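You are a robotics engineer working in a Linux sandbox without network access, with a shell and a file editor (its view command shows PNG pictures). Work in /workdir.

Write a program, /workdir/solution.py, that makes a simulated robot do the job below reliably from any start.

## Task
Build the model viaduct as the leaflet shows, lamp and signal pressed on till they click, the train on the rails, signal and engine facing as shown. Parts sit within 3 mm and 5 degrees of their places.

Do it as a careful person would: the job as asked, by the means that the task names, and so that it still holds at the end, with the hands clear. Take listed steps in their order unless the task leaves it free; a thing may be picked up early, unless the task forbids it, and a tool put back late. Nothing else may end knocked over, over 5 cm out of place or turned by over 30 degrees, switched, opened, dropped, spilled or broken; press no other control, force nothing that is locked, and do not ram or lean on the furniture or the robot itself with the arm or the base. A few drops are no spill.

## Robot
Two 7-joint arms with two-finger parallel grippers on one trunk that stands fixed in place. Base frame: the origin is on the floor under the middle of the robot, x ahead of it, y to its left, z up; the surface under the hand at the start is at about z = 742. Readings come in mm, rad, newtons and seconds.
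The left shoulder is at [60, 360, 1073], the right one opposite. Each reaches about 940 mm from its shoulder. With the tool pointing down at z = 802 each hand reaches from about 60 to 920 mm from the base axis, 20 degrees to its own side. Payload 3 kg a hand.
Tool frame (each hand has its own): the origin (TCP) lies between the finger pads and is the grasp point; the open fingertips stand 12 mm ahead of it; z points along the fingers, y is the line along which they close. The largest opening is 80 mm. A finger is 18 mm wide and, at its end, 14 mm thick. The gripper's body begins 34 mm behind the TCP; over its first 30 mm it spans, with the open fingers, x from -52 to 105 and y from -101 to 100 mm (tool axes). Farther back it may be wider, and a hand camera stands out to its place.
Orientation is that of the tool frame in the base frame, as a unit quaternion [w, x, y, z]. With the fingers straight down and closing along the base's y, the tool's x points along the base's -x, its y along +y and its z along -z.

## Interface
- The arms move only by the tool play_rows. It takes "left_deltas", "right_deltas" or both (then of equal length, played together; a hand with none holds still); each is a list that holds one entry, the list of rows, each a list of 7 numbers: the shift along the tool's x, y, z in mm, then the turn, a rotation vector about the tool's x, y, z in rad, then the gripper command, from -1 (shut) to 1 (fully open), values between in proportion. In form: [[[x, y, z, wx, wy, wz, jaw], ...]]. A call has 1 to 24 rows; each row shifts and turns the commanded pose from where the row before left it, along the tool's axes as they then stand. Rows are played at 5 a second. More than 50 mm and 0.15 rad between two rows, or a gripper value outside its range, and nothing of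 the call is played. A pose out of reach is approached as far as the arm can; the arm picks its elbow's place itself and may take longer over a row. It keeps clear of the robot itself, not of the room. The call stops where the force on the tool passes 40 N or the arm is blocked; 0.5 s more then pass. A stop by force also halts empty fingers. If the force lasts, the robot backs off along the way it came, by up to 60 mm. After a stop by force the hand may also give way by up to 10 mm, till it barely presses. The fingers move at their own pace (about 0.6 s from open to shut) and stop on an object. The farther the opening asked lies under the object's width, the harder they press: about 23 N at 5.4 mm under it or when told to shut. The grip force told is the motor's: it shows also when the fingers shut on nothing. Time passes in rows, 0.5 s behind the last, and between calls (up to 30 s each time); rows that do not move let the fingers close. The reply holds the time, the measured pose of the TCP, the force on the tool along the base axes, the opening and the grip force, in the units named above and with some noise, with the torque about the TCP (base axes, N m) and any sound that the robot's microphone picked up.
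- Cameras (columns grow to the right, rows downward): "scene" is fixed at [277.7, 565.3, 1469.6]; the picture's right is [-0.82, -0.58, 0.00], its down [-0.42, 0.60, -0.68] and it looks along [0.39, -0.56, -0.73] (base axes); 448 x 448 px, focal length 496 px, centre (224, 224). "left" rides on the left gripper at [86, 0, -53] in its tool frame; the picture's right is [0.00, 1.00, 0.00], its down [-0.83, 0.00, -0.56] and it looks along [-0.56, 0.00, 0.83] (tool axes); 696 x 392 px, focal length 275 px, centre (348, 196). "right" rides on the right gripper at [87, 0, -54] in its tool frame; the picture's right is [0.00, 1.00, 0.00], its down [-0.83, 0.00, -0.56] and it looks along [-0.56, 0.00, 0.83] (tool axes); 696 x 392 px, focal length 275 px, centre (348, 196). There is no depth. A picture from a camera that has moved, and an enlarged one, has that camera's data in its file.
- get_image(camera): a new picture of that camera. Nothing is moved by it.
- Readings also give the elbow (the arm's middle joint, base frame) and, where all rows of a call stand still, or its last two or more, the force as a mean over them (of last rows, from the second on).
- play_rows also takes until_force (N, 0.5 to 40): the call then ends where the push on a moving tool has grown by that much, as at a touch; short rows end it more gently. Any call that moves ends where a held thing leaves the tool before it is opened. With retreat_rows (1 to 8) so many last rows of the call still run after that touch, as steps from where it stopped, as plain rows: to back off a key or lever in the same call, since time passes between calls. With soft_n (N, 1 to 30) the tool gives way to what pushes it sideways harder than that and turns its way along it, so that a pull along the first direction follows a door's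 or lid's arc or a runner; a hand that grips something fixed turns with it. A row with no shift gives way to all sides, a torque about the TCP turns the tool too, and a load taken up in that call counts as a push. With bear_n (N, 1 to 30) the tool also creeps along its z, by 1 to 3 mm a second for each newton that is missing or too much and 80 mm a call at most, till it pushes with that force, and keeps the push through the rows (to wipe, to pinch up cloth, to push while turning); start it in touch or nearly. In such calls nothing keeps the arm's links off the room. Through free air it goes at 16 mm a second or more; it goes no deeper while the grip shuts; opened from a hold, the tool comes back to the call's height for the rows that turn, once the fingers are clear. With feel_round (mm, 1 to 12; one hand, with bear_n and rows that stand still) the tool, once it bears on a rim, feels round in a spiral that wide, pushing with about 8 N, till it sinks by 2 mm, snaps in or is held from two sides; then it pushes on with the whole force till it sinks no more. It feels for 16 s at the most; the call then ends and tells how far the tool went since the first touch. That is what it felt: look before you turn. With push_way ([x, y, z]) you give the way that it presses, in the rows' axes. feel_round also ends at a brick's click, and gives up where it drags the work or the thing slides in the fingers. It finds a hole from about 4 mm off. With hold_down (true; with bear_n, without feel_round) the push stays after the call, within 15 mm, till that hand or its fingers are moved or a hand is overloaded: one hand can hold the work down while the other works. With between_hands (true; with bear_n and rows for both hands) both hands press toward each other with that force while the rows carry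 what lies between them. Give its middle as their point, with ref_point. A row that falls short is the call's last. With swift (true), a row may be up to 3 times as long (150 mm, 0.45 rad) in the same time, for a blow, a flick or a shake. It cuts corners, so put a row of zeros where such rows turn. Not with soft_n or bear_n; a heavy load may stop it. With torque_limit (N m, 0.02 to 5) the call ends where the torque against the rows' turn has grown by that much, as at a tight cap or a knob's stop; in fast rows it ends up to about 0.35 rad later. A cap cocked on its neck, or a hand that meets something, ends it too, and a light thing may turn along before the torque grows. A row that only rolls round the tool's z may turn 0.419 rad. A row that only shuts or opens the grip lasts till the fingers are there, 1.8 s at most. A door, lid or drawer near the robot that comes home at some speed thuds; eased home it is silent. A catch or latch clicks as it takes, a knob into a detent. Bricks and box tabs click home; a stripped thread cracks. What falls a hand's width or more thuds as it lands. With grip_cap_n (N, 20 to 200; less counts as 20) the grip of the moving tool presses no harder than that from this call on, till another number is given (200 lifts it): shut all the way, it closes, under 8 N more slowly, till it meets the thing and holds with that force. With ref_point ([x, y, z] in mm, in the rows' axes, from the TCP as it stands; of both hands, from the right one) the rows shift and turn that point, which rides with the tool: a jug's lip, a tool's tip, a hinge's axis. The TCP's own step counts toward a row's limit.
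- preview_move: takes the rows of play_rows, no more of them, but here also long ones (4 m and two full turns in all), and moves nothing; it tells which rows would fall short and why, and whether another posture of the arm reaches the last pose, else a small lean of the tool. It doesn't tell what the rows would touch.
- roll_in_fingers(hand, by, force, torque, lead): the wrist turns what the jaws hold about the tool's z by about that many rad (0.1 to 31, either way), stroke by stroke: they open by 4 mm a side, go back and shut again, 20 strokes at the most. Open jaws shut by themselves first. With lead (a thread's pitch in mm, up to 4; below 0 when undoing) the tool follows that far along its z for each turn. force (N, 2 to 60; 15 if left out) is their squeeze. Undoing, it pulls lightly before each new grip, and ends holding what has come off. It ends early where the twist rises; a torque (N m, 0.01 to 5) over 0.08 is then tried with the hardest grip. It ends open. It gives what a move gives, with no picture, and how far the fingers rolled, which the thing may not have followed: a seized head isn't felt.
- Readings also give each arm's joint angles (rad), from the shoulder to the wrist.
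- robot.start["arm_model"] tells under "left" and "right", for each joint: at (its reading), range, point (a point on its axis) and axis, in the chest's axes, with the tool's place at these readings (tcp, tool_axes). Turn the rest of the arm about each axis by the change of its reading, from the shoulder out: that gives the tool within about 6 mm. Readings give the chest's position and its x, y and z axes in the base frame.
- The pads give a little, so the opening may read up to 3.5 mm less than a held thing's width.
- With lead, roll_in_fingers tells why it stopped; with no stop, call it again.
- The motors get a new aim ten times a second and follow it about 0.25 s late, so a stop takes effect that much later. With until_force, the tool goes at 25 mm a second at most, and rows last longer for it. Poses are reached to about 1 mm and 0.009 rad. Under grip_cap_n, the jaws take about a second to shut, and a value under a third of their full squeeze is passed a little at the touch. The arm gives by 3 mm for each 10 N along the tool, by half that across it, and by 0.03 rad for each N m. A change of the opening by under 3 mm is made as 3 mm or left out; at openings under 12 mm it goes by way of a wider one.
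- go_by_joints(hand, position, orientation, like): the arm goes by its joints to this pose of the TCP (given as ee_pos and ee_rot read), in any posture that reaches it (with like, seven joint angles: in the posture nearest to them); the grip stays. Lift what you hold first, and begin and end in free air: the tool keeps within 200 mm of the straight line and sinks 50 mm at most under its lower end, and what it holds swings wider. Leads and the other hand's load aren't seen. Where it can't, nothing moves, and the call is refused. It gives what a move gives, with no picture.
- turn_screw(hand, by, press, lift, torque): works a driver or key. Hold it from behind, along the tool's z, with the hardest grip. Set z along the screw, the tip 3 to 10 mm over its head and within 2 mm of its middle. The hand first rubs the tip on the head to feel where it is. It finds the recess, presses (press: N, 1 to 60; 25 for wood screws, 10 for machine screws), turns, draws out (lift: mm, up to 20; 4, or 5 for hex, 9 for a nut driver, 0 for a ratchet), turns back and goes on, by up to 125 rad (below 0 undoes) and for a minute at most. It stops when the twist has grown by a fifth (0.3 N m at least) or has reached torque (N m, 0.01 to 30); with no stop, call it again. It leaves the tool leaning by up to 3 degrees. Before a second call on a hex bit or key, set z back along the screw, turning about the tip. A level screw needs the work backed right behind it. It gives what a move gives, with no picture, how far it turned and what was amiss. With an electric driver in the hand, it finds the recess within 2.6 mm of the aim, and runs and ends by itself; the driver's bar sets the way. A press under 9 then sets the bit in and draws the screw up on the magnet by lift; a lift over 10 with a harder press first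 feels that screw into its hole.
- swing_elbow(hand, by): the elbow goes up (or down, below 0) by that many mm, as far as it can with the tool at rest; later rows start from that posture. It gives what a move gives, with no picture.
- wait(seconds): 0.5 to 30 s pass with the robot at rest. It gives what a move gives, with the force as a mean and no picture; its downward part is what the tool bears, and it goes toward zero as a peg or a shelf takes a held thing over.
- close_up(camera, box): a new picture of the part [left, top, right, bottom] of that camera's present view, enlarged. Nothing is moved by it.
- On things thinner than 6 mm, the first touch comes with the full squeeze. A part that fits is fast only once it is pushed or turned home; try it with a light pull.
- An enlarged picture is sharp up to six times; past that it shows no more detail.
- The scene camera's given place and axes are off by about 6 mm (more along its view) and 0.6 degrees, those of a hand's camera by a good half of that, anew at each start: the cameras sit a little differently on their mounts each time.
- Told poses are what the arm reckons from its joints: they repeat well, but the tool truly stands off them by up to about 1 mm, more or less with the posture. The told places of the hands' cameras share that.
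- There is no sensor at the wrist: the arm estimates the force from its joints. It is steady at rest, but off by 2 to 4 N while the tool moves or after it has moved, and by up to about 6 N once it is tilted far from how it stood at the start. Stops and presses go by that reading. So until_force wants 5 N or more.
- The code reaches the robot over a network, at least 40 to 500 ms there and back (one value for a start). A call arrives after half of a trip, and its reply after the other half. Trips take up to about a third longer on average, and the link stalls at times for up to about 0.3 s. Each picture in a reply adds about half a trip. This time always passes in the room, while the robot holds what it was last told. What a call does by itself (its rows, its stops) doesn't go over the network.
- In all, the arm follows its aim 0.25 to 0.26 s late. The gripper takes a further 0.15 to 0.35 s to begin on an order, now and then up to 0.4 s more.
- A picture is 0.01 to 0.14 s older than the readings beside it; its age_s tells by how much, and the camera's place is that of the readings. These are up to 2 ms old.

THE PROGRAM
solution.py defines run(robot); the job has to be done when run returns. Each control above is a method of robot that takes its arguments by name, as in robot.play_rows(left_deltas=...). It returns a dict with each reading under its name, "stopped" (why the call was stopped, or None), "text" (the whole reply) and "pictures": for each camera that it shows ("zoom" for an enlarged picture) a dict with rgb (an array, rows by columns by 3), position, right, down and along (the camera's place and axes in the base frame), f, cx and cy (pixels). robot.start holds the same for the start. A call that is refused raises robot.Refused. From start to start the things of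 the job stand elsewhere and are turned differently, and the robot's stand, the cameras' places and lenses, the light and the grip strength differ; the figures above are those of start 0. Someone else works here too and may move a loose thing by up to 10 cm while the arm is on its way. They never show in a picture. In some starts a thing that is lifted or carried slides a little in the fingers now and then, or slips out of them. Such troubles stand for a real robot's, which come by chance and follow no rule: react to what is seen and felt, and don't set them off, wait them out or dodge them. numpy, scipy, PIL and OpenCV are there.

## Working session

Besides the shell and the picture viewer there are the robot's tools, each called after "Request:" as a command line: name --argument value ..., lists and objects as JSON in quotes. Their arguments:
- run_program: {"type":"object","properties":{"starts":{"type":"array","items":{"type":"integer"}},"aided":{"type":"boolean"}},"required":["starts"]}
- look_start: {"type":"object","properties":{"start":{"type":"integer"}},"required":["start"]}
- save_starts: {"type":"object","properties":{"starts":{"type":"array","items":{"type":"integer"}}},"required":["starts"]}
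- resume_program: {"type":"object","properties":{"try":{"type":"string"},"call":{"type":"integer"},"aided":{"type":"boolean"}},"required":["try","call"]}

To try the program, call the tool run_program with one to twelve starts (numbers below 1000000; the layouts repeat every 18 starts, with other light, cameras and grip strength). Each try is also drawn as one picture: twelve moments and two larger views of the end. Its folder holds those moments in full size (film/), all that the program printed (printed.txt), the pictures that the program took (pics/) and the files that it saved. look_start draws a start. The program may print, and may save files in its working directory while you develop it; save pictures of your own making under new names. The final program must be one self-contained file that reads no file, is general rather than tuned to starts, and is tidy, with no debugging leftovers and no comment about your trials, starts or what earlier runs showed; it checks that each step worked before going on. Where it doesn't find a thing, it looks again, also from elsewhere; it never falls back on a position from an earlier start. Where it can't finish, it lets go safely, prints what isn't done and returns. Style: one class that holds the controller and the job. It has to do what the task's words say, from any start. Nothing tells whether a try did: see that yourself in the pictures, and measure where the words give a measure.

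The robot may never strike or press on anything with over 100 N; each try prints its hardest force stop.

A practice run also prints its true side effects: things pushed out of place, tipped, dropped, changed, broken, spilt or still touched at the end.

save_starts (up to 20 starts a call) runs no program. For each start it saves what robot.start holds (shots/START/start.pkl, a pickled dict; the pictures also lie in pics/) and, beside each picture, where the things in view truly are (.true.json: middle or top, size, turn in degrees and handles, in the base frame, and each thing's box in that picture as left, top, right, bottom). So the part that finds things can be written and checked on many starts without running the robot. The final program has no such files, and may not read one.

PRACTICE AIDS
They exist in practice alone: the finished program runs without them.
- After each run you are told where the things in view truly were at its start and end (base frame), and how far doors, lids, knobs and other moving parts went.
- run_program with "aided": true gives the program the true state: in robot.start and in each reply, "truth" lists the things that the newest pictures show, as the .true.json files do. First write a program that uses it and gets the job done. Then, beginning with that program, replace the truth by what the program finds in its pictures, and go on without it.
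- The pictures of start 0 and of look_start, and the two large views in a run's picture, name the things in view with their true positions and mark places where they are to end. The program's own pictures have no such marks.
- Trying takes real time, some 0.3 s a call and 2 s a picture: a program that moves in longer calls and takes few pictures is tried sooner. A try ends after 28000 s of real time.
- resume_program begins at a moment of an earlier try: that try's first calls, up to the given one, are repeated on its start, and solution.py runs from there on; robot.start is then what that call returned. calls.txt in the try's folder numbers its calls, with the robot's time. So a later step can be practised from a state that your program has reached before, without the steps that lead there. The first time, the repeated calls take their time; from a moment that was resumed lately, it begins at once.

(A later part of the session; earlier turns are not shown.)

```bash
cd /workdir; cat src/30_fit.py src/35_find.py
```

```text
# ---------------------------------------------------------------- fitting a shape to pictures

def project(view, points):
    """Pixel (array) coordinates of the points, and their depth."""
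    local = (points - view.camera[:3, 3]) @ view.camera[:3, :3]
    depth = np.maximum(local[..., 2], 1e-3)
    return local[..., :2] / depth[..., None] * view.f + view.centre, depth


def in_picture(view, pixels, margin=0):
    size = np.array(view.image.shape[1::-1]) - 1
    return ((pixels > margin) & (pixels < size - margin)).all(-1)


def lookup(image, pixels):
    grid = pixels.reshape(len(pixels), -1, 2).astype(np.float32)
    values = cv2.remap(image, grid, None, cv2.INTER_LINEAR, borderMode=cv2.BORDER_REPLICATE)
    return values.reshape(pixels.shape[:-1] + image.shape[2:])


def unblocked(view, points, bodies):
    """Which points the view sees past the given (shape, pose) pairs and past the hand's own parts."""
    eye = view.camera[:3, 3]
    free = np.ones(len(points), bool)
    rays = unit(points - eye)
    for form, frame in [*bodies, *view.blockers]:
        middle = apply(frame, form.centre) - eye
        near = free & (np.linalg.norm(np.cross(rays, middle), axis=1) < form.radius)
        if near.any():
            back = inverse(frame)
            free[near] = ~hidden(form.planes, apply(back, points[near]), apply(back, eye))
    return free


def trace_edges(view, form, frame, others, reach, width):
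    """Looks across each visible edge piece, 'reach' mm to both sides, for colour steps 'width' mm wide.

    Gives per piece its step strength at evenly spaced offsets, and how a move of the shape shifts it.
    """
    edges = form.edges
    points = apply(frame, edges.points)
    half = edges.half @ frame[:3, :3].T
    ray = unit(points - view.camera[:3, 3])
    facing = np.einsum('nkj,nj->nk', edges.normals, ray @ frame[:3, :3]) < 0
    weight = np.where(facing.all(1), edges.crisp, facing.any(1))
    across = np.cross(half, ray)
    weight = weight * np.minimum(np.linalg.norm(across, axis=1), 2.0)
    pixels, depth = project(view, points)
    keep = np.flatnonzero((weight > 0.1) & in_picture(view, pixels, 4) & (depth > 20))
    keep = keep[unblocked(view, points[keep], [*((member, frame @ place) for member, place in form.members), *others])]
    if len(keep) == 0:
        return None
    points, half, across, pixels = points[keep], half[keep], unit(across[keep]), pixels[keep]
    pixel_size = np.median(depth[keep]) / view.f
    step = max(0.7 * pixel_size, width / 3)
    wide = max(2, round(width / step))
    count = max(4, round(reach / step))
    offsets = np.arange(-count - wide, count + wide + 1) * step
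    along = (project(view, points + half)[0] - pixels)[:, None, None]
    sideways = (project(view, points + across)[0] - pixels)[:, None, None]
    grid = pixels[:, None, None] + offsets[:, None, None] * sideways + np.linspace(-1, 1, 7)[:, None] * along
    profile = lookup(view.image, grid).mean(2)
    kernel = np.sin(np.linspace(-np.pi, np.pi, 2 * wide + 3))[1:-1]
    change = ndimage.correlate1d(profile, kernel / kernel.clip(0).sum(), axis=1)[:, wide:-wide]
    brighter = change.mean(2, keepdims=True)
    strength = np.sqrt(brighter[..., 0] ** 2 + 3 * ((change - brighter) ** 2).sum(2))
    lever = points - apply(frame, form.centre)
    return SimpleNamespace(strength=strength, offsets=offsets[wide:-wide], step=step, weight=weight[keep],
                           jacobian=np.hstack([across, np.cross(lever, across)]), index=keep, pixels=pixels)


def trace_all(views, form, frame, others, reach, width):
    traces = [trace_edges(view, form, frame, others, reach, width) for view in views]
    return [trace for trace in traces if trace is not None]


def nearest_steps(trace, expected, spread):
    """Per edge piece the offset of the best colour step near the expected one, and how far to trust it."""
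    s = trace.strength
    peak = (s[:, 1:-1] >= s[:, :-2]) & (s[:, 1:-1] > s[:, 2:])
    bend = np.minimum(s[:, :-2] - 2 * s[:, 1:-1] + s[:, 2:], -1e-6)
    where = trace.offsets[1:-1] + trace.step * (0.5 * (s[:, :-2] - s[:, 2:]) / bend).clip(-0.5, 0.5)
    clear = s[:, 1:-1] ** 2 / (s[:, 1:-1] ** 2 + 0.07 ** 2)
    nearness = 1 / (1 + ((where - expected[:, None]) / spread) ** 2) ** 2
    best = (peak * clear * nearness * s[:, 1:-1] ** 0.3).argmax(1)
    rows = np.arange(len(s))
    return where[rows, best], (peak * clear * nearness)[rows, best]


def slide_to_edges(views, form, frame, others, moves, reach):
    """Tries all combinations of the moves (twists at their largest) and keeps the one that suits the edges best."""
    traces = trace_all(views, form, frame, others, 1.6 * reach, max(0.6, reach / 5))
    if not traces:
        return frame
    twists = np.array(list(product(np.linspace(-1, 1, 15), repeat=len(moves)))) @ moves
    score = 0
    for trace in traces:
        clear = trace.strength / (trace.strength + 0.12)
        clear -= clear.mean(1, keepdims=True)
        column = np.rint((twists @ trace.jacobian.T - trace.offsets[0]) / trace.step).astype(int)
        score = score + clear[np.arange(len(clear)), column.clip(0, clear.shape[1] - 1)] @ trace.weight
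    return twisted(frame, twists[np.argmax(score)], apply(frame, form.centre))


def snap_to_edges(views, form, frame, others, stiffness, prior=None, spreads=(1.0, 0.5, 0.25)):
    """Least squares fit of the pose to the edges; 'stiffness' (6 x 6) ties it to the prior pose.

    Gives the pose, the share of the edges that were found, and the information matrix of the fit.
    """
    prior = frame if prior is None else prior
    support, information = 0.0, np.zeros((6, 6))
    for spread in spreads:
        traces = trace_all(views, form, frame, others, 3 * spread, 0.6 * spread)
        if not traces:
            break
        centre = apply(frame, form.centre)
        drift = np.r_[centre - apply(prior, form.centre), rotation_between(prior, frame)]
        twist = np.zeros(6)
        for _ in range(5):
            information, pull, found = np.zeros((6, 6)), np.zeros(6), 0.0
            for trace in traces:
                noise = max(spread, 1.2 * trace.step)
                where, trust = nearest_steps(trace, trace.jacobian @ twist, noise)
                weighted = trace.jacobian.T * (trust * trace.weight) / (4 * noise ** 2)
                information += weighted @ trace.jacobian
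                pull += weighted @ where
                found += np.minimum(1, 2.5 * trust) @ trace.weight
            twist = np.linalg.solve(information + stiffness, pull - stiffness @ drift)
        frame = twisted(frame, twist, centre)
        support = found / sum(trace.weight.sum() for trace in traces)
    return frame, support, information


def stiffness_of(shifts, degrees, axes=np.eye(3)):
    """Inverse covariance of a pose known to within the given shifts and turns along the given axes."""
    both = np.kron(np.eye(2), axes)
    return both @ np.diag(np.r_[shifts, np.radians(degrees)] ** -2.0) @ both.T


def sureness_of(support, colour, showing=1.0):
    """How sure a fit is, 0 to 1, from the share of its edges that were found, its colours, and how much of it shows."""
    return support ** 2 * colour ** 0.5 * min(1.0, 0.4 + showing)


def fit_in_hand(view, kind, frame, others, reach):
    """Fits a part that may have slid or swung between the pads by 'reach' mm; gives its pose and how sure that is."""
    axes = view.tool[:3, :3]
    if reach:
        swing = min(reach / kind.radius, 0.3) * axes[:, 1]
        lever = apply(frame, kind.centre) - view.tool[:3, 3]
        moves = np.array([np.r_[reach * axes[:, 0], 0, 0, 0], np.r_[reach * axes[:, 2], 0, 0, 0], np.r_[np.cross(swing, lever), swing]])
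        frame = slide_to_edges([view], kind, frame, others, moves, reach)
    stiffness = stiffness_of((3, 1, 3) if reach else (1.5, 1, 0.4), (1, 4, 20 if kind.name in POSTS else 1), axes)
    frame, support, _ = snap_to_edges([view], kind, frame, others, stiffness)
    return frame, sureness_of(support, colour_match([view], kind, frame, others)[0])
# ---------------------------------------------------------------- finding things in pictures

# Brightness, red over green and green over blue (logarithms, against the grey mat), then the leeway of each.
PAINTS = {
    'baize': (-0.1, -0.4, 0.14, 0.45, 0.15, 0.1),
    'ballast': (0.05, 0.08, 0.09, 0.55, 0.12, 0.11), 'black': (-0.6, 0.08, 0.04, 0.5, 0.12, 0.12),
    'brass': (0.05, 0.17, 0.8, 0.45, 0.12, 0.3), 'brick': (-0.35, 0.6, 0.27, 0.45, 0.24, 0.15),
    'cream': (0.45, 0.06, 0.19, 0.45, 0.07, 0.08), 'dark green': (-0.45, -0.24, 0.16, 0.38, 0.13, 0.11),
    'door': (-0.55, -0.12, -0.04, 0.4, 0.16, 0.1), 'earth': (-0.3, 0.2, 0.27, 0.45, 0.12, 0.2),
    'glass': (0.42, 0.06, 0.42, 0.45, 0.11, 0.2), 'grass': (-0.04, -0.12, 0.75, 0.4, 0.1, 0.22),
    'green': (-0.35, -0.5, 0.5, 0.45, 0.18, 0.18), 'load': (-0.3, 0.2, 0.6, 0.9, 0.12, 0.7),
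    'mat': (-0.03, 0.0, 0.0, 0.35, 0.06, 0.05), 'paper': (0.55, 0.02, 0.04, 0.5, 0.08, 0.09),
    'red': (-0.25, 0.72, 0.25, 0.4, 0.25, 0.22), 'scarlet': (-0.1, 0.95, 0.12, 0.45, 0.35, 0.15),
    'slate': (-0.25, -0.03, -0.06, 0.4, 0.08, 0.06), 'steel': (0.5, 0.0, 0.03, 0.45, 0.08, 0.08),
    'stone': (0.35, 0.13, 0.33, 0.45, 0.09, 0.15), 'wall': (0.1, 0.09, 0.14, 0.5, 0.1, 0.12),
    'water': (-0.05, -0.4, -0.07, 0.45, 0.15, 0.1), 'white': (0.55, 0.04, 0.11, 0.36, 0.08, 0.09),
    'wood': (0.45, 0.15, 0.28, 0.35, 0.07, 0.1), 'yellow': (-0.05, 0.27, 1.05, 0.5, 0.12, 0.3),
}
MAT_COLOUR = np.array([4.73, 0.10, 0.04], np.float32)
SHADOW_TINT = np.array([1, -0.12, -0.1], np.float32)
CELL = 2.0
MAT_SIZE = np.array([330, 760])
LEAFLET_WIDTH = 420
# The marks that tell which way round a nearly symmetric part lies: their paint, and points on them.
MARKS = {'base': ('cream', [(-70 + x, -44 + y, 10) for x in (-8, 0, 8) for y in (-4, 4)]),
         'deck': ('brass', [(x, 21.5, z) for x in (-103, 103) for z in (18, 20, 21.5)])}


def tones(image):
    return np.stack([image.mean(-1), image[..., 0] - image[..., 1], image[..., 1] - image[..., 2]], -1)


def likeness(colours, paint, shade=0.0, shadow=0.0):
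    """How well colours suit a paint, 0 to 1, on a face that should be 'shade' and may be 'shadow' darker than a top."""
    spec = np.array(PAINTS[paint], np.float32)
    miss = colours - spec[:3]
    miss[..., 0] += shade
    miss -= miss[..., :1].clip(-np.reshape(shadow, (-1, 1)), 0) * SHADOW_TINT
    return 1 / (1 + ((miss / spec[3:]) ** 2).sum(-1) ** 2 / 4)


def told_camera(picture):
    axes = np.column_stack([picture['right'], picture['down'], picture['along']])
    return pose(picture['position'], Rotation.from_matrix(axes).as_matrix())


def make_view(picture, camera, tool, gap):
    """A hand's picture made ready for use: logarithmic, balanced on the grey mat, the fingers masked."""
    image = np.log(picture['rgb'].astype(np.float32) + 25)
    colours = tones(cv2.GaussianBlur(image, (0, 0), 1.0)) - MAT_COLOUR
    sparse = colours[::4, ::4].reshape(-1, 3)
    grey = sparse[(np.abs(sparse) < (0.4, 0.08, 0.07)).all(1)]
    if len(grey) > 0.1 * len(sparse):
        colours -= np.median(grey, axis=0)
    view = SimpleNamespace(image=image, colours=colours, camera=camera, tool=tool, f=picture['f'],
                           centre=np.array([picture['cx'], picture['cy']]) - 0.5,
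                           blockers=[(fingers(round(gap), 1.0), tool)], mask=np.ones(image.shape[:2], np.float32))
    return masked(view, view.blockers)


def masked(view, bodies):
    """The view without the pixels that the (shape, pose) pairs cover."""
    mask = view.mask.copy()
    for form, frame in bodies:
        for s in form.solids:
            outline = cv2.convexHull(project(view, apply(frame, s.points))[0].clip(-2e4, 2e4).astype(np.int32))
            cv2.fillConvexPoly(mask, outline, 0)
    return SimpleNamespace(**{**vars(view), 'mask': mask})


def plan_layer(views, area, z):
    """The pictures laid on the level plane at height z over area (x0, y0, x1, y1), in cells, rows along x.

    Gives the mean colour, the mean direction of edges (as cosine and sine of twice their normal's angle)
    and the number of pictures that show each cell.
    """
    rows, columns = int((area[2] - area[0]) / CELL), int((area[3] - area[1]) / CELL)
    colours, edges = np.zeros((rows, columns, 3), np.float32), np.zeros((rows, columns, 2), np.float32)
    count = np.zeros((rows, columns, 1), np.float32)
    fine = CELL / 2
    for view in views:
        origin = np.array([area[0] - fine / 2, area[1] - fine / 2, z]) - view.camera[:3, 3]
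        lens = np.array([[view.f, 0, view.centre[0]], [0, view.f, view.centre[1]], [0, 0, 1]])
        warp = lens @ view.camera[:3, :3].T @ np.column_stack([fine * Y, fine * X, origin])
        flat, seen = (cv2.warpPerspective(image, warp, (2 * columns, 2 * rows), flags=cv2.INTER_LINEAR | cv2.WARP_INVERSE_MAP)
                      for image in (view.colours, view.mask))
        seen = cv2.erode((seen > 0.99).astype(np.uint8), np.ones((5, 5), np.uint8))
        left, top, width, height = cv2.boundingRect(seen[::2, ::2].copy())
        if width == 0:
            continue
        cells, crop = np.s_[top:top + height, left:left + width], np.s_[2 * top:2 * (top + height), 2 * left:2 * (left + width)]
        flat = cv2.GaussianBlur(flat[crop], (0, 0), 0.7)
        dx, dy = (cv2.Sobel(flat, cv2.CV_32F, a, b, scale=0.25) for a, b in ((0, 1), (1, 0)))
        xx, xy, yy = (np.einsum('ijk,ijk->ij', a, b) for a, b in ((dx, dx), (dx, dy), (dy, dy)))
        direction = np.dstack([xx - yy, 2 * xy]) / (xx + yy + 0.14 ** 2)[..., None]
        weight = seen[crop][::2, ::2, None]
        colours[cells] += weight * flat[::2, ::2]
        edges[cells] += weight * cv2.GaussianBlur(direction, (0, 0), 1.1)[::2, ::2]
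        count[cells] += weight
    return colours / np.maximum(count, 1), edges / np.maximum(count, 1), count[..., 0]


def look_from_above(kind, rest):
    """A few surface points with their paint, and edge points with their direction, that show from above."""
    back = inverse(rest)
    eye = apply(back, 5000 * Z)
    up = back[:3, 2]
    faces, edges = kind.faces, kind.edges
    spots = np.flatnonzero((faces.normals @ up > 0.5) & (faces.points @ up + rest[2, 3] < 100))
    for slant in (X, -X, Y, -Y):
        spots = spots[~hidden(kind.planes, faces.points[spots], apply(back, 5000 * Z + 1200 * slant))]
    tops = (edges.normals @ up > 0.2).sum(1)
    flat = np.abs(unit(edges.half) @ up) < 0.9
    lines = np.flatnonzero(flat & ((tops == 1) | (tops == 2) & (edges.crisp == 1)) & (edges.points @ up + rest[2, 3] < 100))
    lines = lines[~hidden(kind.planes, edges.points[lines], eye)]
    random = np.random.default_rng(0)
    spots = random.permutation(spots)[:40]
    length = np.linalg.norm(edges.half[lines], axis=1)
    lines = random.choice(lines, min(len(lines), 70), replace=False, p=length / length.sum())
    along = edges.half[lines] @ rest[:3, :3].T
    return (apply(rest, faces.points[spots]), faces.paints[spots],
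            apply(rest, edges.points[lines]), np.arctan2(along[:, 1], along[:, 0]) + np.pi / 2)


def likely_poses(layer, area, kind, rest, level, taken, count):
    """The best matches (score, pose), seen from above, of a kind lying in one way on a top at height 'level'."""
    spots, paints, lines, normals = look_from_above(kind, rest)
    reach = np.linalg.norm(np.vstack([spots, lines])[:, :2], axis=1).max()
    pad = int(reach / CELL) + 2
    maps = {}

    def padded(z, paint):
        key = (4 * round((level + z) / 4), paint)
        if key not in maps:
            colours, edges, seen = layer(key[0])
            image = edges if paint is None else np.where(seen > 0, likeness(colours, paint), 0.5)[..., None]
            maps[key] = np.pad(image.transpose(2, 0, 1), ((0, 0), (pad, pad), (pad, pad))).astype(np.float32)
        return maps[key]

    rows, columns = layer(4 * round(level / 4))[2].shape
    best, best_yaw = np.zeros((rows, columns), np.float32), np.zeros((rows, columns))
    for yaw in np.linspace(0, 360, 4 * int(np.clip(0.55 * reach, 9, 90)), endpoint=False):
        rotation = turn(Z, yaw)[:2, :2] / CELL
        colour, edge = np.zeros_like(best), np.zeros_like(best)
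        for (i, j), z, paint in zip(np.rint(spots[:, :2] @ rotation.T).astype(int) + pad, spots[:, 2], paints):
            colour += padded(z, paint)[0, i:i + rows, j:j + columns]
        for (i, j), z, angle in zip(np.rint(lines[:, :2] @ rotation.T).astype(int) + pad, lines[:, 2], 2 * (normals + np.radians(yaw))):
            cosine, sine = padded(z, None)[:, i:i + rows, j:j + columns]
            edge += cv2.addWeighted(cosine, np.cos(angle), sine, np.sin(angle), 0)
        score = edge * colour ** 2
        best_yaw[score > best] = yaw
        np.maximum(best, score, out=best)
    peaks = np.argwhere((best == ndimage.maximum_filter(best, 9)) & (best > 0))
    peaks = peaks[np.argsort(-best[tuple(peaks.T)])][:20 * count]
    matches = ((best[i, j] / len(lines) / len(spots) ** 2, pose((area[0] + CELL * i, area[1] + CELL * j, level), turn(Z, best_yaw[i, j])) @ rest)
               for i, j in peaks)
    return list(islice((match for match in matches if not overlaps(kind, match[1], taken)), count))


def overlaps(kind, frame, bodies, depth=2.5):
    """Whether the shape reaches into any of the (shape, pose) pairs."""
    points = apply(frame, kind.faces.points[::max(1, len(kind.faces.points) // 150)])
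    middle = apply(frame, kind.centre)
    for form, place in bodies:
        if np.linalg.norm(apply(place, form.centre) - middle) < form.radius + kind.radius:
            local = apply(inverse(place), points)
            if (clearance(form.planes, local).min(1) < 0).mean() > 0.1 or clearance(form.planes, local).min() < -depth:
                return True
    return False


def colour_match(views, form, frame, others):
    """How well the visible surface has its paints, 0 to 1, and how much of it the pictures show."""
    pick = slice(None, None, max(1, len(form.faces.points) // 900))
    points, paints = apply(frame, form.faces.points[pick]), form.faces.paints[pick]
    normals = form.faces.normals[pick] @ frame[:3, :3].T
    suits, showing = {}, 0.0
    for view in views:
        pixels = project(view, points)[0]
        seen = (unit(view.camera[:3, 3] - points) * normals).sum(1) > 0.25
        seen[seen] = ~hidden(form.planes, form.faces.points[pick][seen], apply(inverse(frame), view.camera[:3, 3]))
        possible = seen.sum()
        seen &= in_picture(view, pixels, 2)
        seen[seen] = unblocked(view, points[seen], others)
        showing = max(showing, seen.sum() / max(possible, 1))
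        for paint in set(paints[seen]):
            chosen = seen & (paints == paint)
            shade = 0.3 * (1 - normals[chosen, 2].clip(0))
            shadow = (1 - np.linalg.norm(points[chosen] - view.tool[:3, 3], axis=1) / 200).clip(0)
            suits.setdefault(paint, []).extend(likeness(lookup(view.colours, pixels[chosen]), paint, shade, shadow))
    if not suits:
        return 0.0, 0.0
    means = [np.log(np.mean(values) + 0.03) for values in suits.values()]
    return np.exp(np.average(means, weights=[len(values) ** 0.5 for values in suits.values()])), showing


def level_moves(form, reach):
    return np.array([[reach, 0, 0, 0, 0, 0], [0, reach, 0, 0, 0, 0], [0, 0, 0, 0, 0, min(reach / form.radius, 0.2)]])


def settle(views, kind, frame, others, reach=4.0, loose=1.0):
    """Fits a thing that rests on a top to the pictures; gives its pose and how sure that is, 0 to 1.

    'loose' scales how far its height and lean may give.
    """
    start = slide_to_edges(views, kind, frame, others, level_moves(kind, reach), reach)
    lean = loose * (1.5 if kind.radius < 70 else 0.6)
    stiffness = stiffness_of((4, 4, 0.7 * loose), (lean, lean, 5))
    frame, support, _ = snap_to_edges(views, kind, start, others, stiffness, spreads=(1.5, 0.8, 0.4))
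    return frame, sureness_of(support, *colour_match(views, kind, frame, others))


def settle_lengthwise(views, kind, frame, others, loose=1.0):
    """As settle, but a long part, whose ends tell little, is tried at several places along its length."""
    frame, sureness = settle(views, kind, frame, others, loose=loose)
    shifts = (-24, -16, -8, 8, 16, 24) if kind.radius > 70 and sureness > 0.15 else ()
    tries = [settle(views, kind, frame @ pose(shift * X), others, loose=loose) for shift in shifts]
    return max([(frame, sureness), *tries], key=lambda item: item[1])


def best_views(views, point, count=3):
    """The pictures that show a point largest and nearest to their middle."""
    def worth(view):
        pixel, depth = project(view, point)
        edge = min(*pixel, *(np.array(view.image.shape[1::-1]) - pixel))
        return min(edge * depth / view.f, 40) * view.f / depth
    return sorted((view for view in views if worth(view) > 0), key=worth, reverse=True)[:count]


def right_way_round(views, kind, frame):
    """Of a nearly symmetric part's two headings, the one in which its marks show."""
    if kind.name not in MARKS:
        return frame
    paint, marks = MARKS[kind.name]

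    def marked(heading):
        total = 0.0
        for view in views:
            pixels = project(view, apply(heading, marks))[0]
            total += likeness(lookup(view.colours, pixels), paint) @ in_picture(view, pixels)
        return total
    return max((frame, frame @ pose(rotation=turn(Z, 180))), key=marked)


def find_mat(layer, area):
    """The grey mat's near, right, far and left edge."""
    colours, _, seen = layer(TABLE_Z)
    grey = np.where(seen > 0, likeness(colours, 'mat') - likeness(colours, 'wood') - likeness(colours, 'baize') - 0.1, 0)
    cover = cv2.matchTemplate(grey.astype(np.float32), np.ones((MAT_SIZE / CELL).astype(int), np.float32), cv2.TM_CCORR)
    corner = area[:2] + CELL * (np.array(np.unravel_index(cover.argmax(), cover.shape)) - 0.5)
    return np.r_[corner, corner + MAT_SIZE]


def find_leaflets(layer, area, mat):
    """Points all over the leaflets, which stand behind the mats and lean back: the viaduct's and the neighbour's."""
    colours, _, seen = layer(TABLE_Z)
    (top, first), (bottom, last) = ((np.array([[mat[2] + 8, mat[1]], [mat[2] + 20, mat[3]]]) - area[:2]) / CELL).astype(int).clip(0)
    strip = np.s_[top:bottom, first:last]
    covered = np.where(seen[strip] > 0, 1 - likeness(colours[strip], 'wood') + likeness(colours[strip], 'paper'), 1).mean(0)
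    right = area[1] + CELL * (first + np.convolve(covered, np.ones(int(LEAFLET_WIDTH / CELL)), 'valid').argmax())
    ys = np.r_[np.arange(right - 12, right + LEAFLET_WIDTH + 16, 8), np.arange(mat[1] - 420, mat[1] - 32, 8)]
    return np.array([(mat[2] + 4 + 0.57 * height, y, TABLE_Z + height) for y in ys for height in range(0, 275, 10)])


def find_strangers(views, known, mat):
    """Points over whatever stands on the neighbour's green mat, to the right of the grey one."""
    area = (mat[0] + 8, mat[1] - 200, mat[2] - 8, mat[1] - 30)
    colours, _, seen = plan_layer([masked(view, known) for view in views], area, TABLE_Z)
    strange = ndimage.binary_opening((likeness(colours, 'baize') < 0.15) & (seen > 0), iterations=4)
    spots = area[:2] + 3 * CELL * np.argwhere(ndimage.binary_dilation(strange)[::3, ::3])
    return np.array([(x, y, TABLE_Z + height) for x, y in spots for height in (10, 25, 38)]).reshape(-1, 3)


def search(views, layer, area, kind, rests, known, level=TABLE_Z, count=4):
    """Fair matches of a kind within the area and clear of the known things, as (sureness, kind, pose)."""
    guesses = []
    for rest in rests:
        for score, frame in likely_poses(layer, area, kind, rest, level, known, 6 * count):
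            near = best_views(views, apply(frame, kind.centre))
            for guess in (frame, twisted(frame, np.r_[0, 0, 0, 0, 0, np.pi], apply(frame, kind.centre))):
                if guess is frame or all(angle_between(guess, frame @ twin) > 20 for twin in kind.symmetry):
                    colour, showing = colour_match(near, kind, guess, known)
                    guesses.append((colour * min(1.0, 0.4 + showing) * score ** 0.5, guess, near))
    found = []
    for _, guess, near in sorted(guesses, key=lambda item: -item[0])[:2 * count]:
        frame, sureness = settle(near, kind, guess, known)
        if not overlaps(kind, frame, known):
            found.append((sureness, kind, right_way_round(best_views(views, frame[:3, 3], 8), kind, frame)))
    return found


def sight_base(view, kind, frame, reaches):
    """The base's pose as one picture shows it and the weight (root of the information) of that; None if unclear."""
    if in_picture(view, project(view, apply(frame, kind.edges.points))[0], 10).mean() < 0.4:
        return None
    for reach in reaches:
        frame = slide_to_edges([view], kind, frame, [], np.hstack([view.camera[:3, :3].T * reach, np.zeros((3, 3))]), reach)
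        frame = slide_to_edges([view], kind, frame, [], level_moves(kind, reach / 2), reach / 2)
    frame, support, information = snap_to_edges([view], kind, frame, [], stiffness_of((5, 5, 5), (1, 1, 1)), spreads=(2, 1, 0.5, 0.25))
    spread = np.linalg.inv(information + stiffness_of((5, 5, 5), (1, 1, 1))) + np.linalg.inv(stiffness_of((0.3, 0.3, 0.3), (0.06, 0.06, 0.06)))
    return (frame, np.linalg.cholesky(np.linalg.inv(spread)).T) if support > 0.5 else None


def calibrate(views, kind, frame, reaches):
    """How a camera truly sits on its mount, from pictures of the base: the correction, the base's pose, the misfit."""
    sightings = [(view.camera, *sighting) for view in views if (sighting := sight_base(view, kind, frame, reaches))]
    if len(sightings) < 3:
        return pose(), frame, np.inf

    def unpacked(unknowns):
        return twisted(pose(), unknowns[:6], np.zeros(3)), pose((*unknowns[6:8], TABLE_Z), turn(Z, unknowns[8]))

    def misfit(unknowns):
        mount, base = unpacked(unknowns)
        misses = [unknowns[:6] / (5, 5, 5, 0.01, 0.01, 0.01)]
        for camera, seen, weight in sightings:
            seen = camera @ mount @ inverse(camera) @ seen
            misses.append(weight @ np.r_[apply(seen, kind.centre) - apply(base, kind.centre), rotation_between(base, seen)])
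        return np.concatenate(misses)

    guess = np.r_[np.zeros(6), frame[:2, 3], np.degrees(np.arctan2(frame[1, 0], frame[0, 0]))]
    result = least_squares(misfit, guess, loss='soft_l1', x_scale='jac')
    return *unpacked(result.x), np.sqrt(np.mean(result.fun ** 2))
```

```bash
cd /workdir; cat src/40_arm.py src/50_grasp.py
```

```text
# ---------------------------------------------------------------- the arm's reach

def make_arm(model, chest):
    """The joints of one arm in the base frame, at the readings that the robot gives with them."""
    return SimpleNamespace(at=np.array(model['at']), limits=np.array(model['range']),
                           points=apply(chest, model['point']), axes=unit(np.array(model['axis']) @ chest[:3, :3].T),
                           tool=chest @ pose(model['tcp'], np.array(model['tool_axes']).T))


def forward(arm, angles):
    """Joint points, joint axes and the tool's position and axes for rows of joint angles."""
    rotation = np.tile(np.eye(3), (len(angles), 1, 1))
    shift = np.zeros((len(angles), 3))
    points, axes = [], []
    for point, axis, change in zip(arm.points, arm.axes, (angles - arm.at).T):
        points.append(rotation @ point + shift)
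        axes.append(rotation @ axis)
        cross = np.cross(np.eye(3), axis)
        change = change[:, None, None]
        rotation = rotation @ (np.eye(3) + np.sin(change) * cross + (1 - np.cos(change)) * (cross @ cross))
        shift = points[-1] - rotation @ point
    return np.stack(points, 1), np.stack(axes, 1), rotation @ arm.tool[:3, 3] + shift, rotation @ arm.tool[:3, :3]


def solve_arm(arm, tools):
    """Elbow-up joint angles for tool poses, and the room (rad) left to the joint limits: below zero out of reach."""
    tools = np.asarray(tools)
    low, high = arm.limits.T.copy()
    low[3] = STRETCHED_ELBOW
    angles = np.tile(ELBOW_UP, (len(tools), 1))
    wrist = tools[:, :3, 3] - 200 * tools[:, :3, 2] - arm.points[0]
    own = forward(arm, angles[:1])[2][0] - arm.points[0]
    angles[:, 0] += (np.arctan2(wrist[:, 1], wrist[:, 0]) - np.arctan2(own[1], own[0])) * np.sign(arm.axes[0, 2])
    for step in range(30):
        points, axes, position, rotation = forward(arm, angles)
        lean = np.cross(rotation[:, :, 2], tools[:, :3, 2])
        error = np.hstack([(tools[:, :3, 3] - position) / 300, lean])
        tilting = axes - rotation[:, None, :, 2] * (axes @ rotation[:, :, 2:])
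        jacobian = np.concatenate([np.cross(axes, position[:, None] - points) / 300, tilting], 2)[:, :6]
        ease = -angles[:, :6] * [0, 0, 0.4, 0, 0.03, 0] * (step < 22)
        error -= np.einsum('nji,nj->ni', jacobian, ease)
        gram = jacobian.transpose(0, 2, 1) @ jacobian + 0.003 * np.eye(6)
        change = ease + (jacobian @ np.linalg.solve(gram, error[..., None]))[..., 0]
        angles[:, :6] = (angles[:, :6] + change.clip(-0.4, 0.4)).clip(low[:6], high[:6])
    points, axes, position, rotation = forward(arm, angles)
    sine = (np.cross(rotation[:, :, 0], tools[:, :3, 0]) * axes[:, 6]).sum(1)
    middle = (low[6] + high[6]) / 2
    roll = angles[:, 6] + np.arctan2(sine, (rotation[:, :, 0] * tools[:, :3, 0]).sum(1))
    angles[:, 6] = (roll - middle + np.pi) % (2 * np.pi) - np.pi + middle
    miss = np.linalg.norm(tools[:, :3, 3] - position, axis=1) + 100 * np.linalg.norm(
        tools[:, :3, 2] - rotation[:, :, 2], axis=1)
    room = np.minimum(angles - low, high - angles).min(1)
    return angles, np.where(miss < 2, room, -1.0), points


# ---------------------------------------------------------------- grasps and ways

# Per kind, best first: the axis along which the jaws close, the middle of the gripped faces, the width there,
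# how far the fingertips reach past that middle, and how far toward the camera a long part is taken off its middle.
GRIPS = {
    'abutment': [(X, (5.45, 0, 82), 13, 9, 0), (Y, (5.45, 0, 82), 35.9, 9, 0), (Y, (-1, 0, 54.5), 44, 8, 0),
                 (X, (-1, 0, 54.5), 30, 8, 0), (Y, (0, 0, 30), 35.8, 8, 0), (X, (0, 0, 30), 23.8, 8, 0)],
    'pier': [(Y, (0, 0, 54.5), 44, 9, 0), (X, (0, 0, 54.5), 28, 9, 0), (Y, (0, 0, 30), 35.8, 7, 0), (X, (0, 0, 30), 19.8, 9, 0)],
    'hut': [(X, (0, 0, 17), 30, 8, 0), (Y, (0, 0, 17), 20.5, 8, 0)],
    'arch': [(Y, (0, 0, 34), 36, 10, 0), (X, (0, 0, 27), 69, 8, 0), (Y, (0, 0, 27), 36, 9, 24), (Y, (0, 0, 27), 36, 9, -24)],
    'deck': [(Y, (0, 0, 10), 58.2, 7, 18), (Y, (0, 0, 10), 58.2, 7, 0), (Y, (0, 0, 10), 58.2, 7, 34)],
    'track': [(Y, (0, 0, 7), 24.2, 2.2, 30), (Y, (0, 0, 7), 24.2, 2.2, 45), (Y, (0, 0, 7), 24.2, 2.2, 15)],
    'parapet': [(Y, (0, 0, 15.5), 8.2, 3, 18), (Y, (0, 0, 15.5), 8.2, 3, 34), (Y, (0, 0, 15.5), 8.2, 3, 0)],
    'wagon': [(Y, (0, 0, 19), 23.9, 6, 0), (X, (0, 0, 18), 44.4, 6, 0)],
    'engine': [(Y, (-3, 0, 20), 24.2, 7, 0), (X, (0, 0, 20), 53.5, 7, 0)],
}
POST_WIDTH = 4.6
MOST_ROLL = 0.55


def opening_for(width):
    return min(80, max(17, round(width + 9)))


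def grasp_from(axis, approach, middle, width, depth, ahead, cost):
    """A grasp: the tool's pose in the part's frame, the width held, the opening to come and go with, and a cost."""
    rotation = np.column_stack([np.cross(axis, approach), axis, approach])
    cosine = max(abs(approach[2]), np.hypot(*approach[:2]))
    tips = middle + ahead * np.sign(rotation[0, 0]) * X + approach * (depth - 9 * np.sqrt(max(0, 1 - cosine ** 2))) / cosine
    return SimpleNamespace(frame=pose(tips - 12 * approach, rotation), width=width, opening=opening_for(width),
                           cost=cost, from_top=approach[2] < -0.85)


def grasps_of(kind, frame):
    """All grasps in which the hand touches a part, which now has the given pose, with the pads alone."""
    grasps = []
    if kind.name in POSTS:
        for axis, angle in product((turn(Z, a) @ Y for a in range(0, 360, 45)), (0, -15, 15, -30, 30)):
            grasps.append(grasp_from(axis, turn(axis, angle) @ -Z, (0, 0, 27), POST_WIDTH, 10.2, 0, 0))
        if frame[2, 2] < 0.7:
            level = unit(np.cross(Z, frame[2, :3]))
            for axis, angle, z in product((level, -level), [*range(-75, -44, 3), *range(45, 76, 3), 90, -90], (26, 30, 34)):
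                grasps.append(grasp_from(axis, turn(axis, angle) @ -Z, (0, 0, z), POST_WIDTH, 3.6, 0, 0))
            for axis, angle in product((level, -level), (45, 60, 75, 90, -90, -75, -60, -45)):
                grasps.append(grasp_from(axis, turn(axis, angle) @ -Z, (0, 0, 6), 15, 4, 0, 0))
            along = np.cross(level, frame[2, :3])
            for side, angle in product((1, -1), (0, -15, 15, -30, 30)):
                middle, depth = (0, 0, kind.high[2] / 2), frame[2, 3] + frame[2, 2] * kind.high[2] / 2 - TABLE_Z - height_over_table(kind, frame) - 0.8
                grasps.append(grasp_from(side * along, turn(along, angle) @ -frame[2, :3], middle, kind.high[2] - 1.5, depth, 0, 4))
    for rank, (axis, middle, width, depth, ahead) in enumerate(GRIPS.get(kind.name, ())):
        for side, angle in product((1, -1), range(0, 360, 15)):
            grasps.append(grasp_from(side * axis, turn(axis, angle) @ -Z, middle, width, depth, ahead, 0.4 * rank))
    return [grasp for grasp in grasps if pads_alone_touch(kind, grasp)]


def pads_alone_touch(kind, grasp):
    return (gap_between(HAND_BODY, grasp.frame, kind.skin, 4) > 3
            and gap_between(fingers(round(grasp.width) + 3), grasp.frame, kind.skin, 1) > 0.05)


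def pinches_of(kind, frame):
    """Makeshift grasps of a part as it now lies: between any two opposite faces, all along it, deep and shallow."""
    up = frame[2, :3]
    grasps = []
    for axis, lean in product((X, -X, Y, -Y, Z, -Z), (0, -20, 20, -40, 40, -60, 60)):
        if abs(axis @ up) > MOST_ROLL:
            continue
        approach = turn(axis, lean) @ unit(axis * (axis @ up) - up)
        rotation = np.column_stack([np.cross(axis, approach), axis, approach])
        skin, faces, middle = kind.skin @ rotation, kind.faces.points @ rotation, kind.centre @ rotation
        facing = kind.faces.normals @ axis
        for lever, depth in product(range(-60, 61, 12), (5, 10, 16)):
            x = middle[0] + lever
            strip = skin[np.abs(skin[:, 0] - x) < 10]
            if len(strip) == 0:
                continue
            tips = strip[:, 2].min() + depth
            sides = np.sort(strip[strip[:, 2] < tips + 0.5, 1])[[0, -1]]
            under_pads = (np.abs(faces[:, 0] - x) < 9) & (faces[:, 2] < tips)
            touched = [faces[under_pads & (np.abs(faces[:, 1] - y) < 0.7) & (sign * facing > 0.95)] for sign, y in zip((-1, 1), sides)]
            area, width = min(map(len, touched)), sides[1] - sides[0]
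            if area > 1 and width < 72 and np.linalg.norm((touched[0].mean(0) - touched[1].mean(0))[::2]) < 5:
                grasps.append(SimpleNamespace(frame=pose(rotation @ (x, sides.mean(), tips - 12), rotation), width=width,
                                              opening=opening_for(width), cost=2 + abs(lever) / 25 + 8 / area, from_top=False))
    return [grasp for grasp in grasps if pads_alone_touch(kind, grasp)]


def way_off(tool):
    """The direction nearest to straight up in which the open fingers slide off a part."""
    return unit(Z - tool[:3, 1] * tool[2, 1])


def hand_gaps(tool, opening, cloud):
    """How near the fingers and the hand's body come to the cloud on their way down to a pose."""
    return (min(gap_between(fingers(opening), shifted(tool, rise * way_off(tool)), cloud, 5) for rise in (0, 12, 28)),
            min(gap_between(HAND_BODY, shifted(tool, rise * way_off(tool)), cloud, 15) for rise in (0, 30)))


def share_hidden(tree, lens, points):
    """The share of the points that a cloud, given as a search tree, hides from a lens."""
    rays = lens + np.linspace(0, 0.8, 28)[:, None, None] * (points - lens)
    return np.isfinite(tree.query(rays, distance_upper_bound=2.8)[0]).any(0).mean()


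def grasp_costs(arms, kind, frame, grasps, cloud, seating=False):
    """The cost, per hand and grasp, of taking or leaving a part at a pose; infinite where that can't be done.

    For seating a part the camera also has to see it from just above that pose.
    """
    costs = np.full((len(arms), len(grasps)), np.inf)
    tools = frame @ np.array([grasp.frame for grasp in grasps]).reshape(-1, 4, 4)
    lean = np.degrees(np.arccos((-tools[:, 2, 2]).clip(-1, 1)))
    sunk = min(0, height_over_table(kind, frame))
    headroom = height_over_table(HAND_BODY, tools) - sunk
    fair = np.flatnonzero((lean < 68) & (np.abs(tools[:, 2, 1]) < MOST_ROLL) & (headroom > 3.5))
    if len(fair) == 0:
        return costs
    raised = tools[fair] + 50 * np.outer([0, 0, 1, 0], [0, 0, 0, 1])
    for row, arm in zip(costs, arms):
        _, room, joints = solve_arm(arm, np.concatenate([tools[fair], raised]))
        room = np.where(joints[:, 5, 0] > 270, room, -1).reshape(2, -1).min(0)
        row[fair] = np.where(room > 0.06, 3 * (1 - room / 0.35).clip(0) ** 2, np.inf)
    cloud = cloud[np.linalg.norm(cloud - frame[:3, 3], axis=1) < 330 + kind.radius]
    tree = cKDTree(cloud) if seating else None
    skin = apply(shifted(frame, 12 * Z), kind.faces.points[::len(kind.faces.points) // 24])
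    cloud = np.vstack([cloud, apply(frame, kind.skin)])
    for i in np.flatnonzero(np.isfinite(costs).any(0)):
        tips, hand = hand_gaps(tools[i], grasps[i].opening, cloud)
        low = height_over_table(fingers(grasps[i].opening), tools[i]) - sunk
        hand = min(hand, headroom[i])
        crowded = 4 * (1 - tips / 5) ** 2 + 4 * (1 - hand / 15) ** 2 if tips > 0.3 and hand > 3 and low > 0.3 else np.inf
        if seating and np.isfinite(crowded):
            crowded += 12 * share_hidden(tree, apply(tools[i], LENS) + 12 * Z, skin) ** 2
        costs[:, i] += crowded + (lean[i] / 25) ** 2
    return costs


def stages_at(spot, kind, frame, cloud):
    """The poses in which a part, which now has the given pose, could be left at a spot."""
    if kind.name in POSTS:
        middle = apply(frame, kind.centre)
        rests = [kind.rests[0], shifted(frame, -np.r_[middle[:2], TABLE_Z + height_over_table(kind, frame)])][:1 + (frame[2, 2] < 0.7)]
    else:
        rests = [rest @ twin for rest in kind.rests for twin in kind.symmetry[:1 if rest[2, 2] > 0.9 else None]
                 if (kind.corners @ rest[2, :3]).max() + rest[2, 3] < 100]
    stages = [pose(spot, turn(Z, heading)) @ rest for rest in rests for heading in range(0, 360, 30)]
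    return [stage for stage in stages if gap_between(kind, stage, cloud, 20) >= 20 and apply(stage, kind.corners)[:, 0].min() > 330]


def line(start, end, step=40.0, spin=0):
    """Poses, a row apart, from one pose to another, with so many more full rolls of the tool on the way."""
    rotation = rotation_between(start, end)
    roll = 2 * np.pi * spin
    angle = np.linalg.norm(rotation + roll * unit(start[:3, 2] + end[:3, 2])) + 2 * abs(spin) * np.linalg.norm(np.cross(rotation, start[:3, 2]))
    count = int(max(np.linalg.norm(end[:3, 3] - start[:3, 3]) / step, angle / 0.135)) + 1
    shares = np.cumsum([0.4, *[1] * count, 0.4] if count > 1 else [1])
    return [pose(start[:3, 3] + share * (end[:3, 3] - start[:3, 3]),
                 Rotation.from_rotvec(share * rotation).as_matrix() @ start[:3, :3] @ turn(Z, share * 360 * spin))
            for share in shares / shares[-1]]


def followable(arm, poses):
    """Whether the arm can go through the poses without meeting a joint's limit."""
    angles, room, _ = solve_arm(arm, poses)
    return room.min() > 0.02 and np.abs(np.diff(angles[:, 6])).max(initial=0) < 1


def find_way(arm, start, end, carried, cloud, room, floor):
    """Poses that lead up, across and down, as low as the (shape, pose in the tool) pairs keep clear of the cloud.

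    On the way down they have to keep 'room' mm from it; a long way across is to pass above the height 'floor'.
    """
    def raised(frame, z):
        return shifted(frame, max(0, z - frame[2, 3]) * Z)

    def clear(tool, margin, height=0):
        return all(height_over_table(form, tool @ place) > max(margin, height) and gap_between(form, tool @ place, cloud, margin) >= margin
                   for form, place in carried)

    if not all(clear(shifted(end, rise * Z), room) for rise in range(0, 100, 12)):
        return None
    floor *= np.linalg.norm(end[:2, 3] - start[:2, 3]) > 80
    for (margin, height), z in product(((18, floor), (18, 0), (6, 0)), range(int(min(start[2, 3], end[2, 3])), 1130, 15)):
        first, last = raised(start, z), raised(end, z)
        for spin in (0, 1, -1) if clear(first, margin, height) and clear(last, margin, height) else ():
            across = line(first, last, 20, spin)
            if followable(arm, [start, first, *across, end]):
                if all(clear(tool, margin, height) for tool in across):
                    legs = [(start, first, 0), (first, last, spin), (last, end, 0)]
                    return [tool for a, b, rolls in legs if not np.allclose(a, b) for tool in line(a, b, 45, rolls)]
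                break
    return None


def looking_at(point, heading, slant, distance, mount):
    """The tool pose whose camera looks at a point along a heading, 'slant' degrees off straight down."""
    axes = turn(Z, heading) @ turn(Y, -slant) @ np.column_stack([Y, X, -Z])
    return pose(point - distance * axes[:, 2], axes) @ inverse(mount)
```

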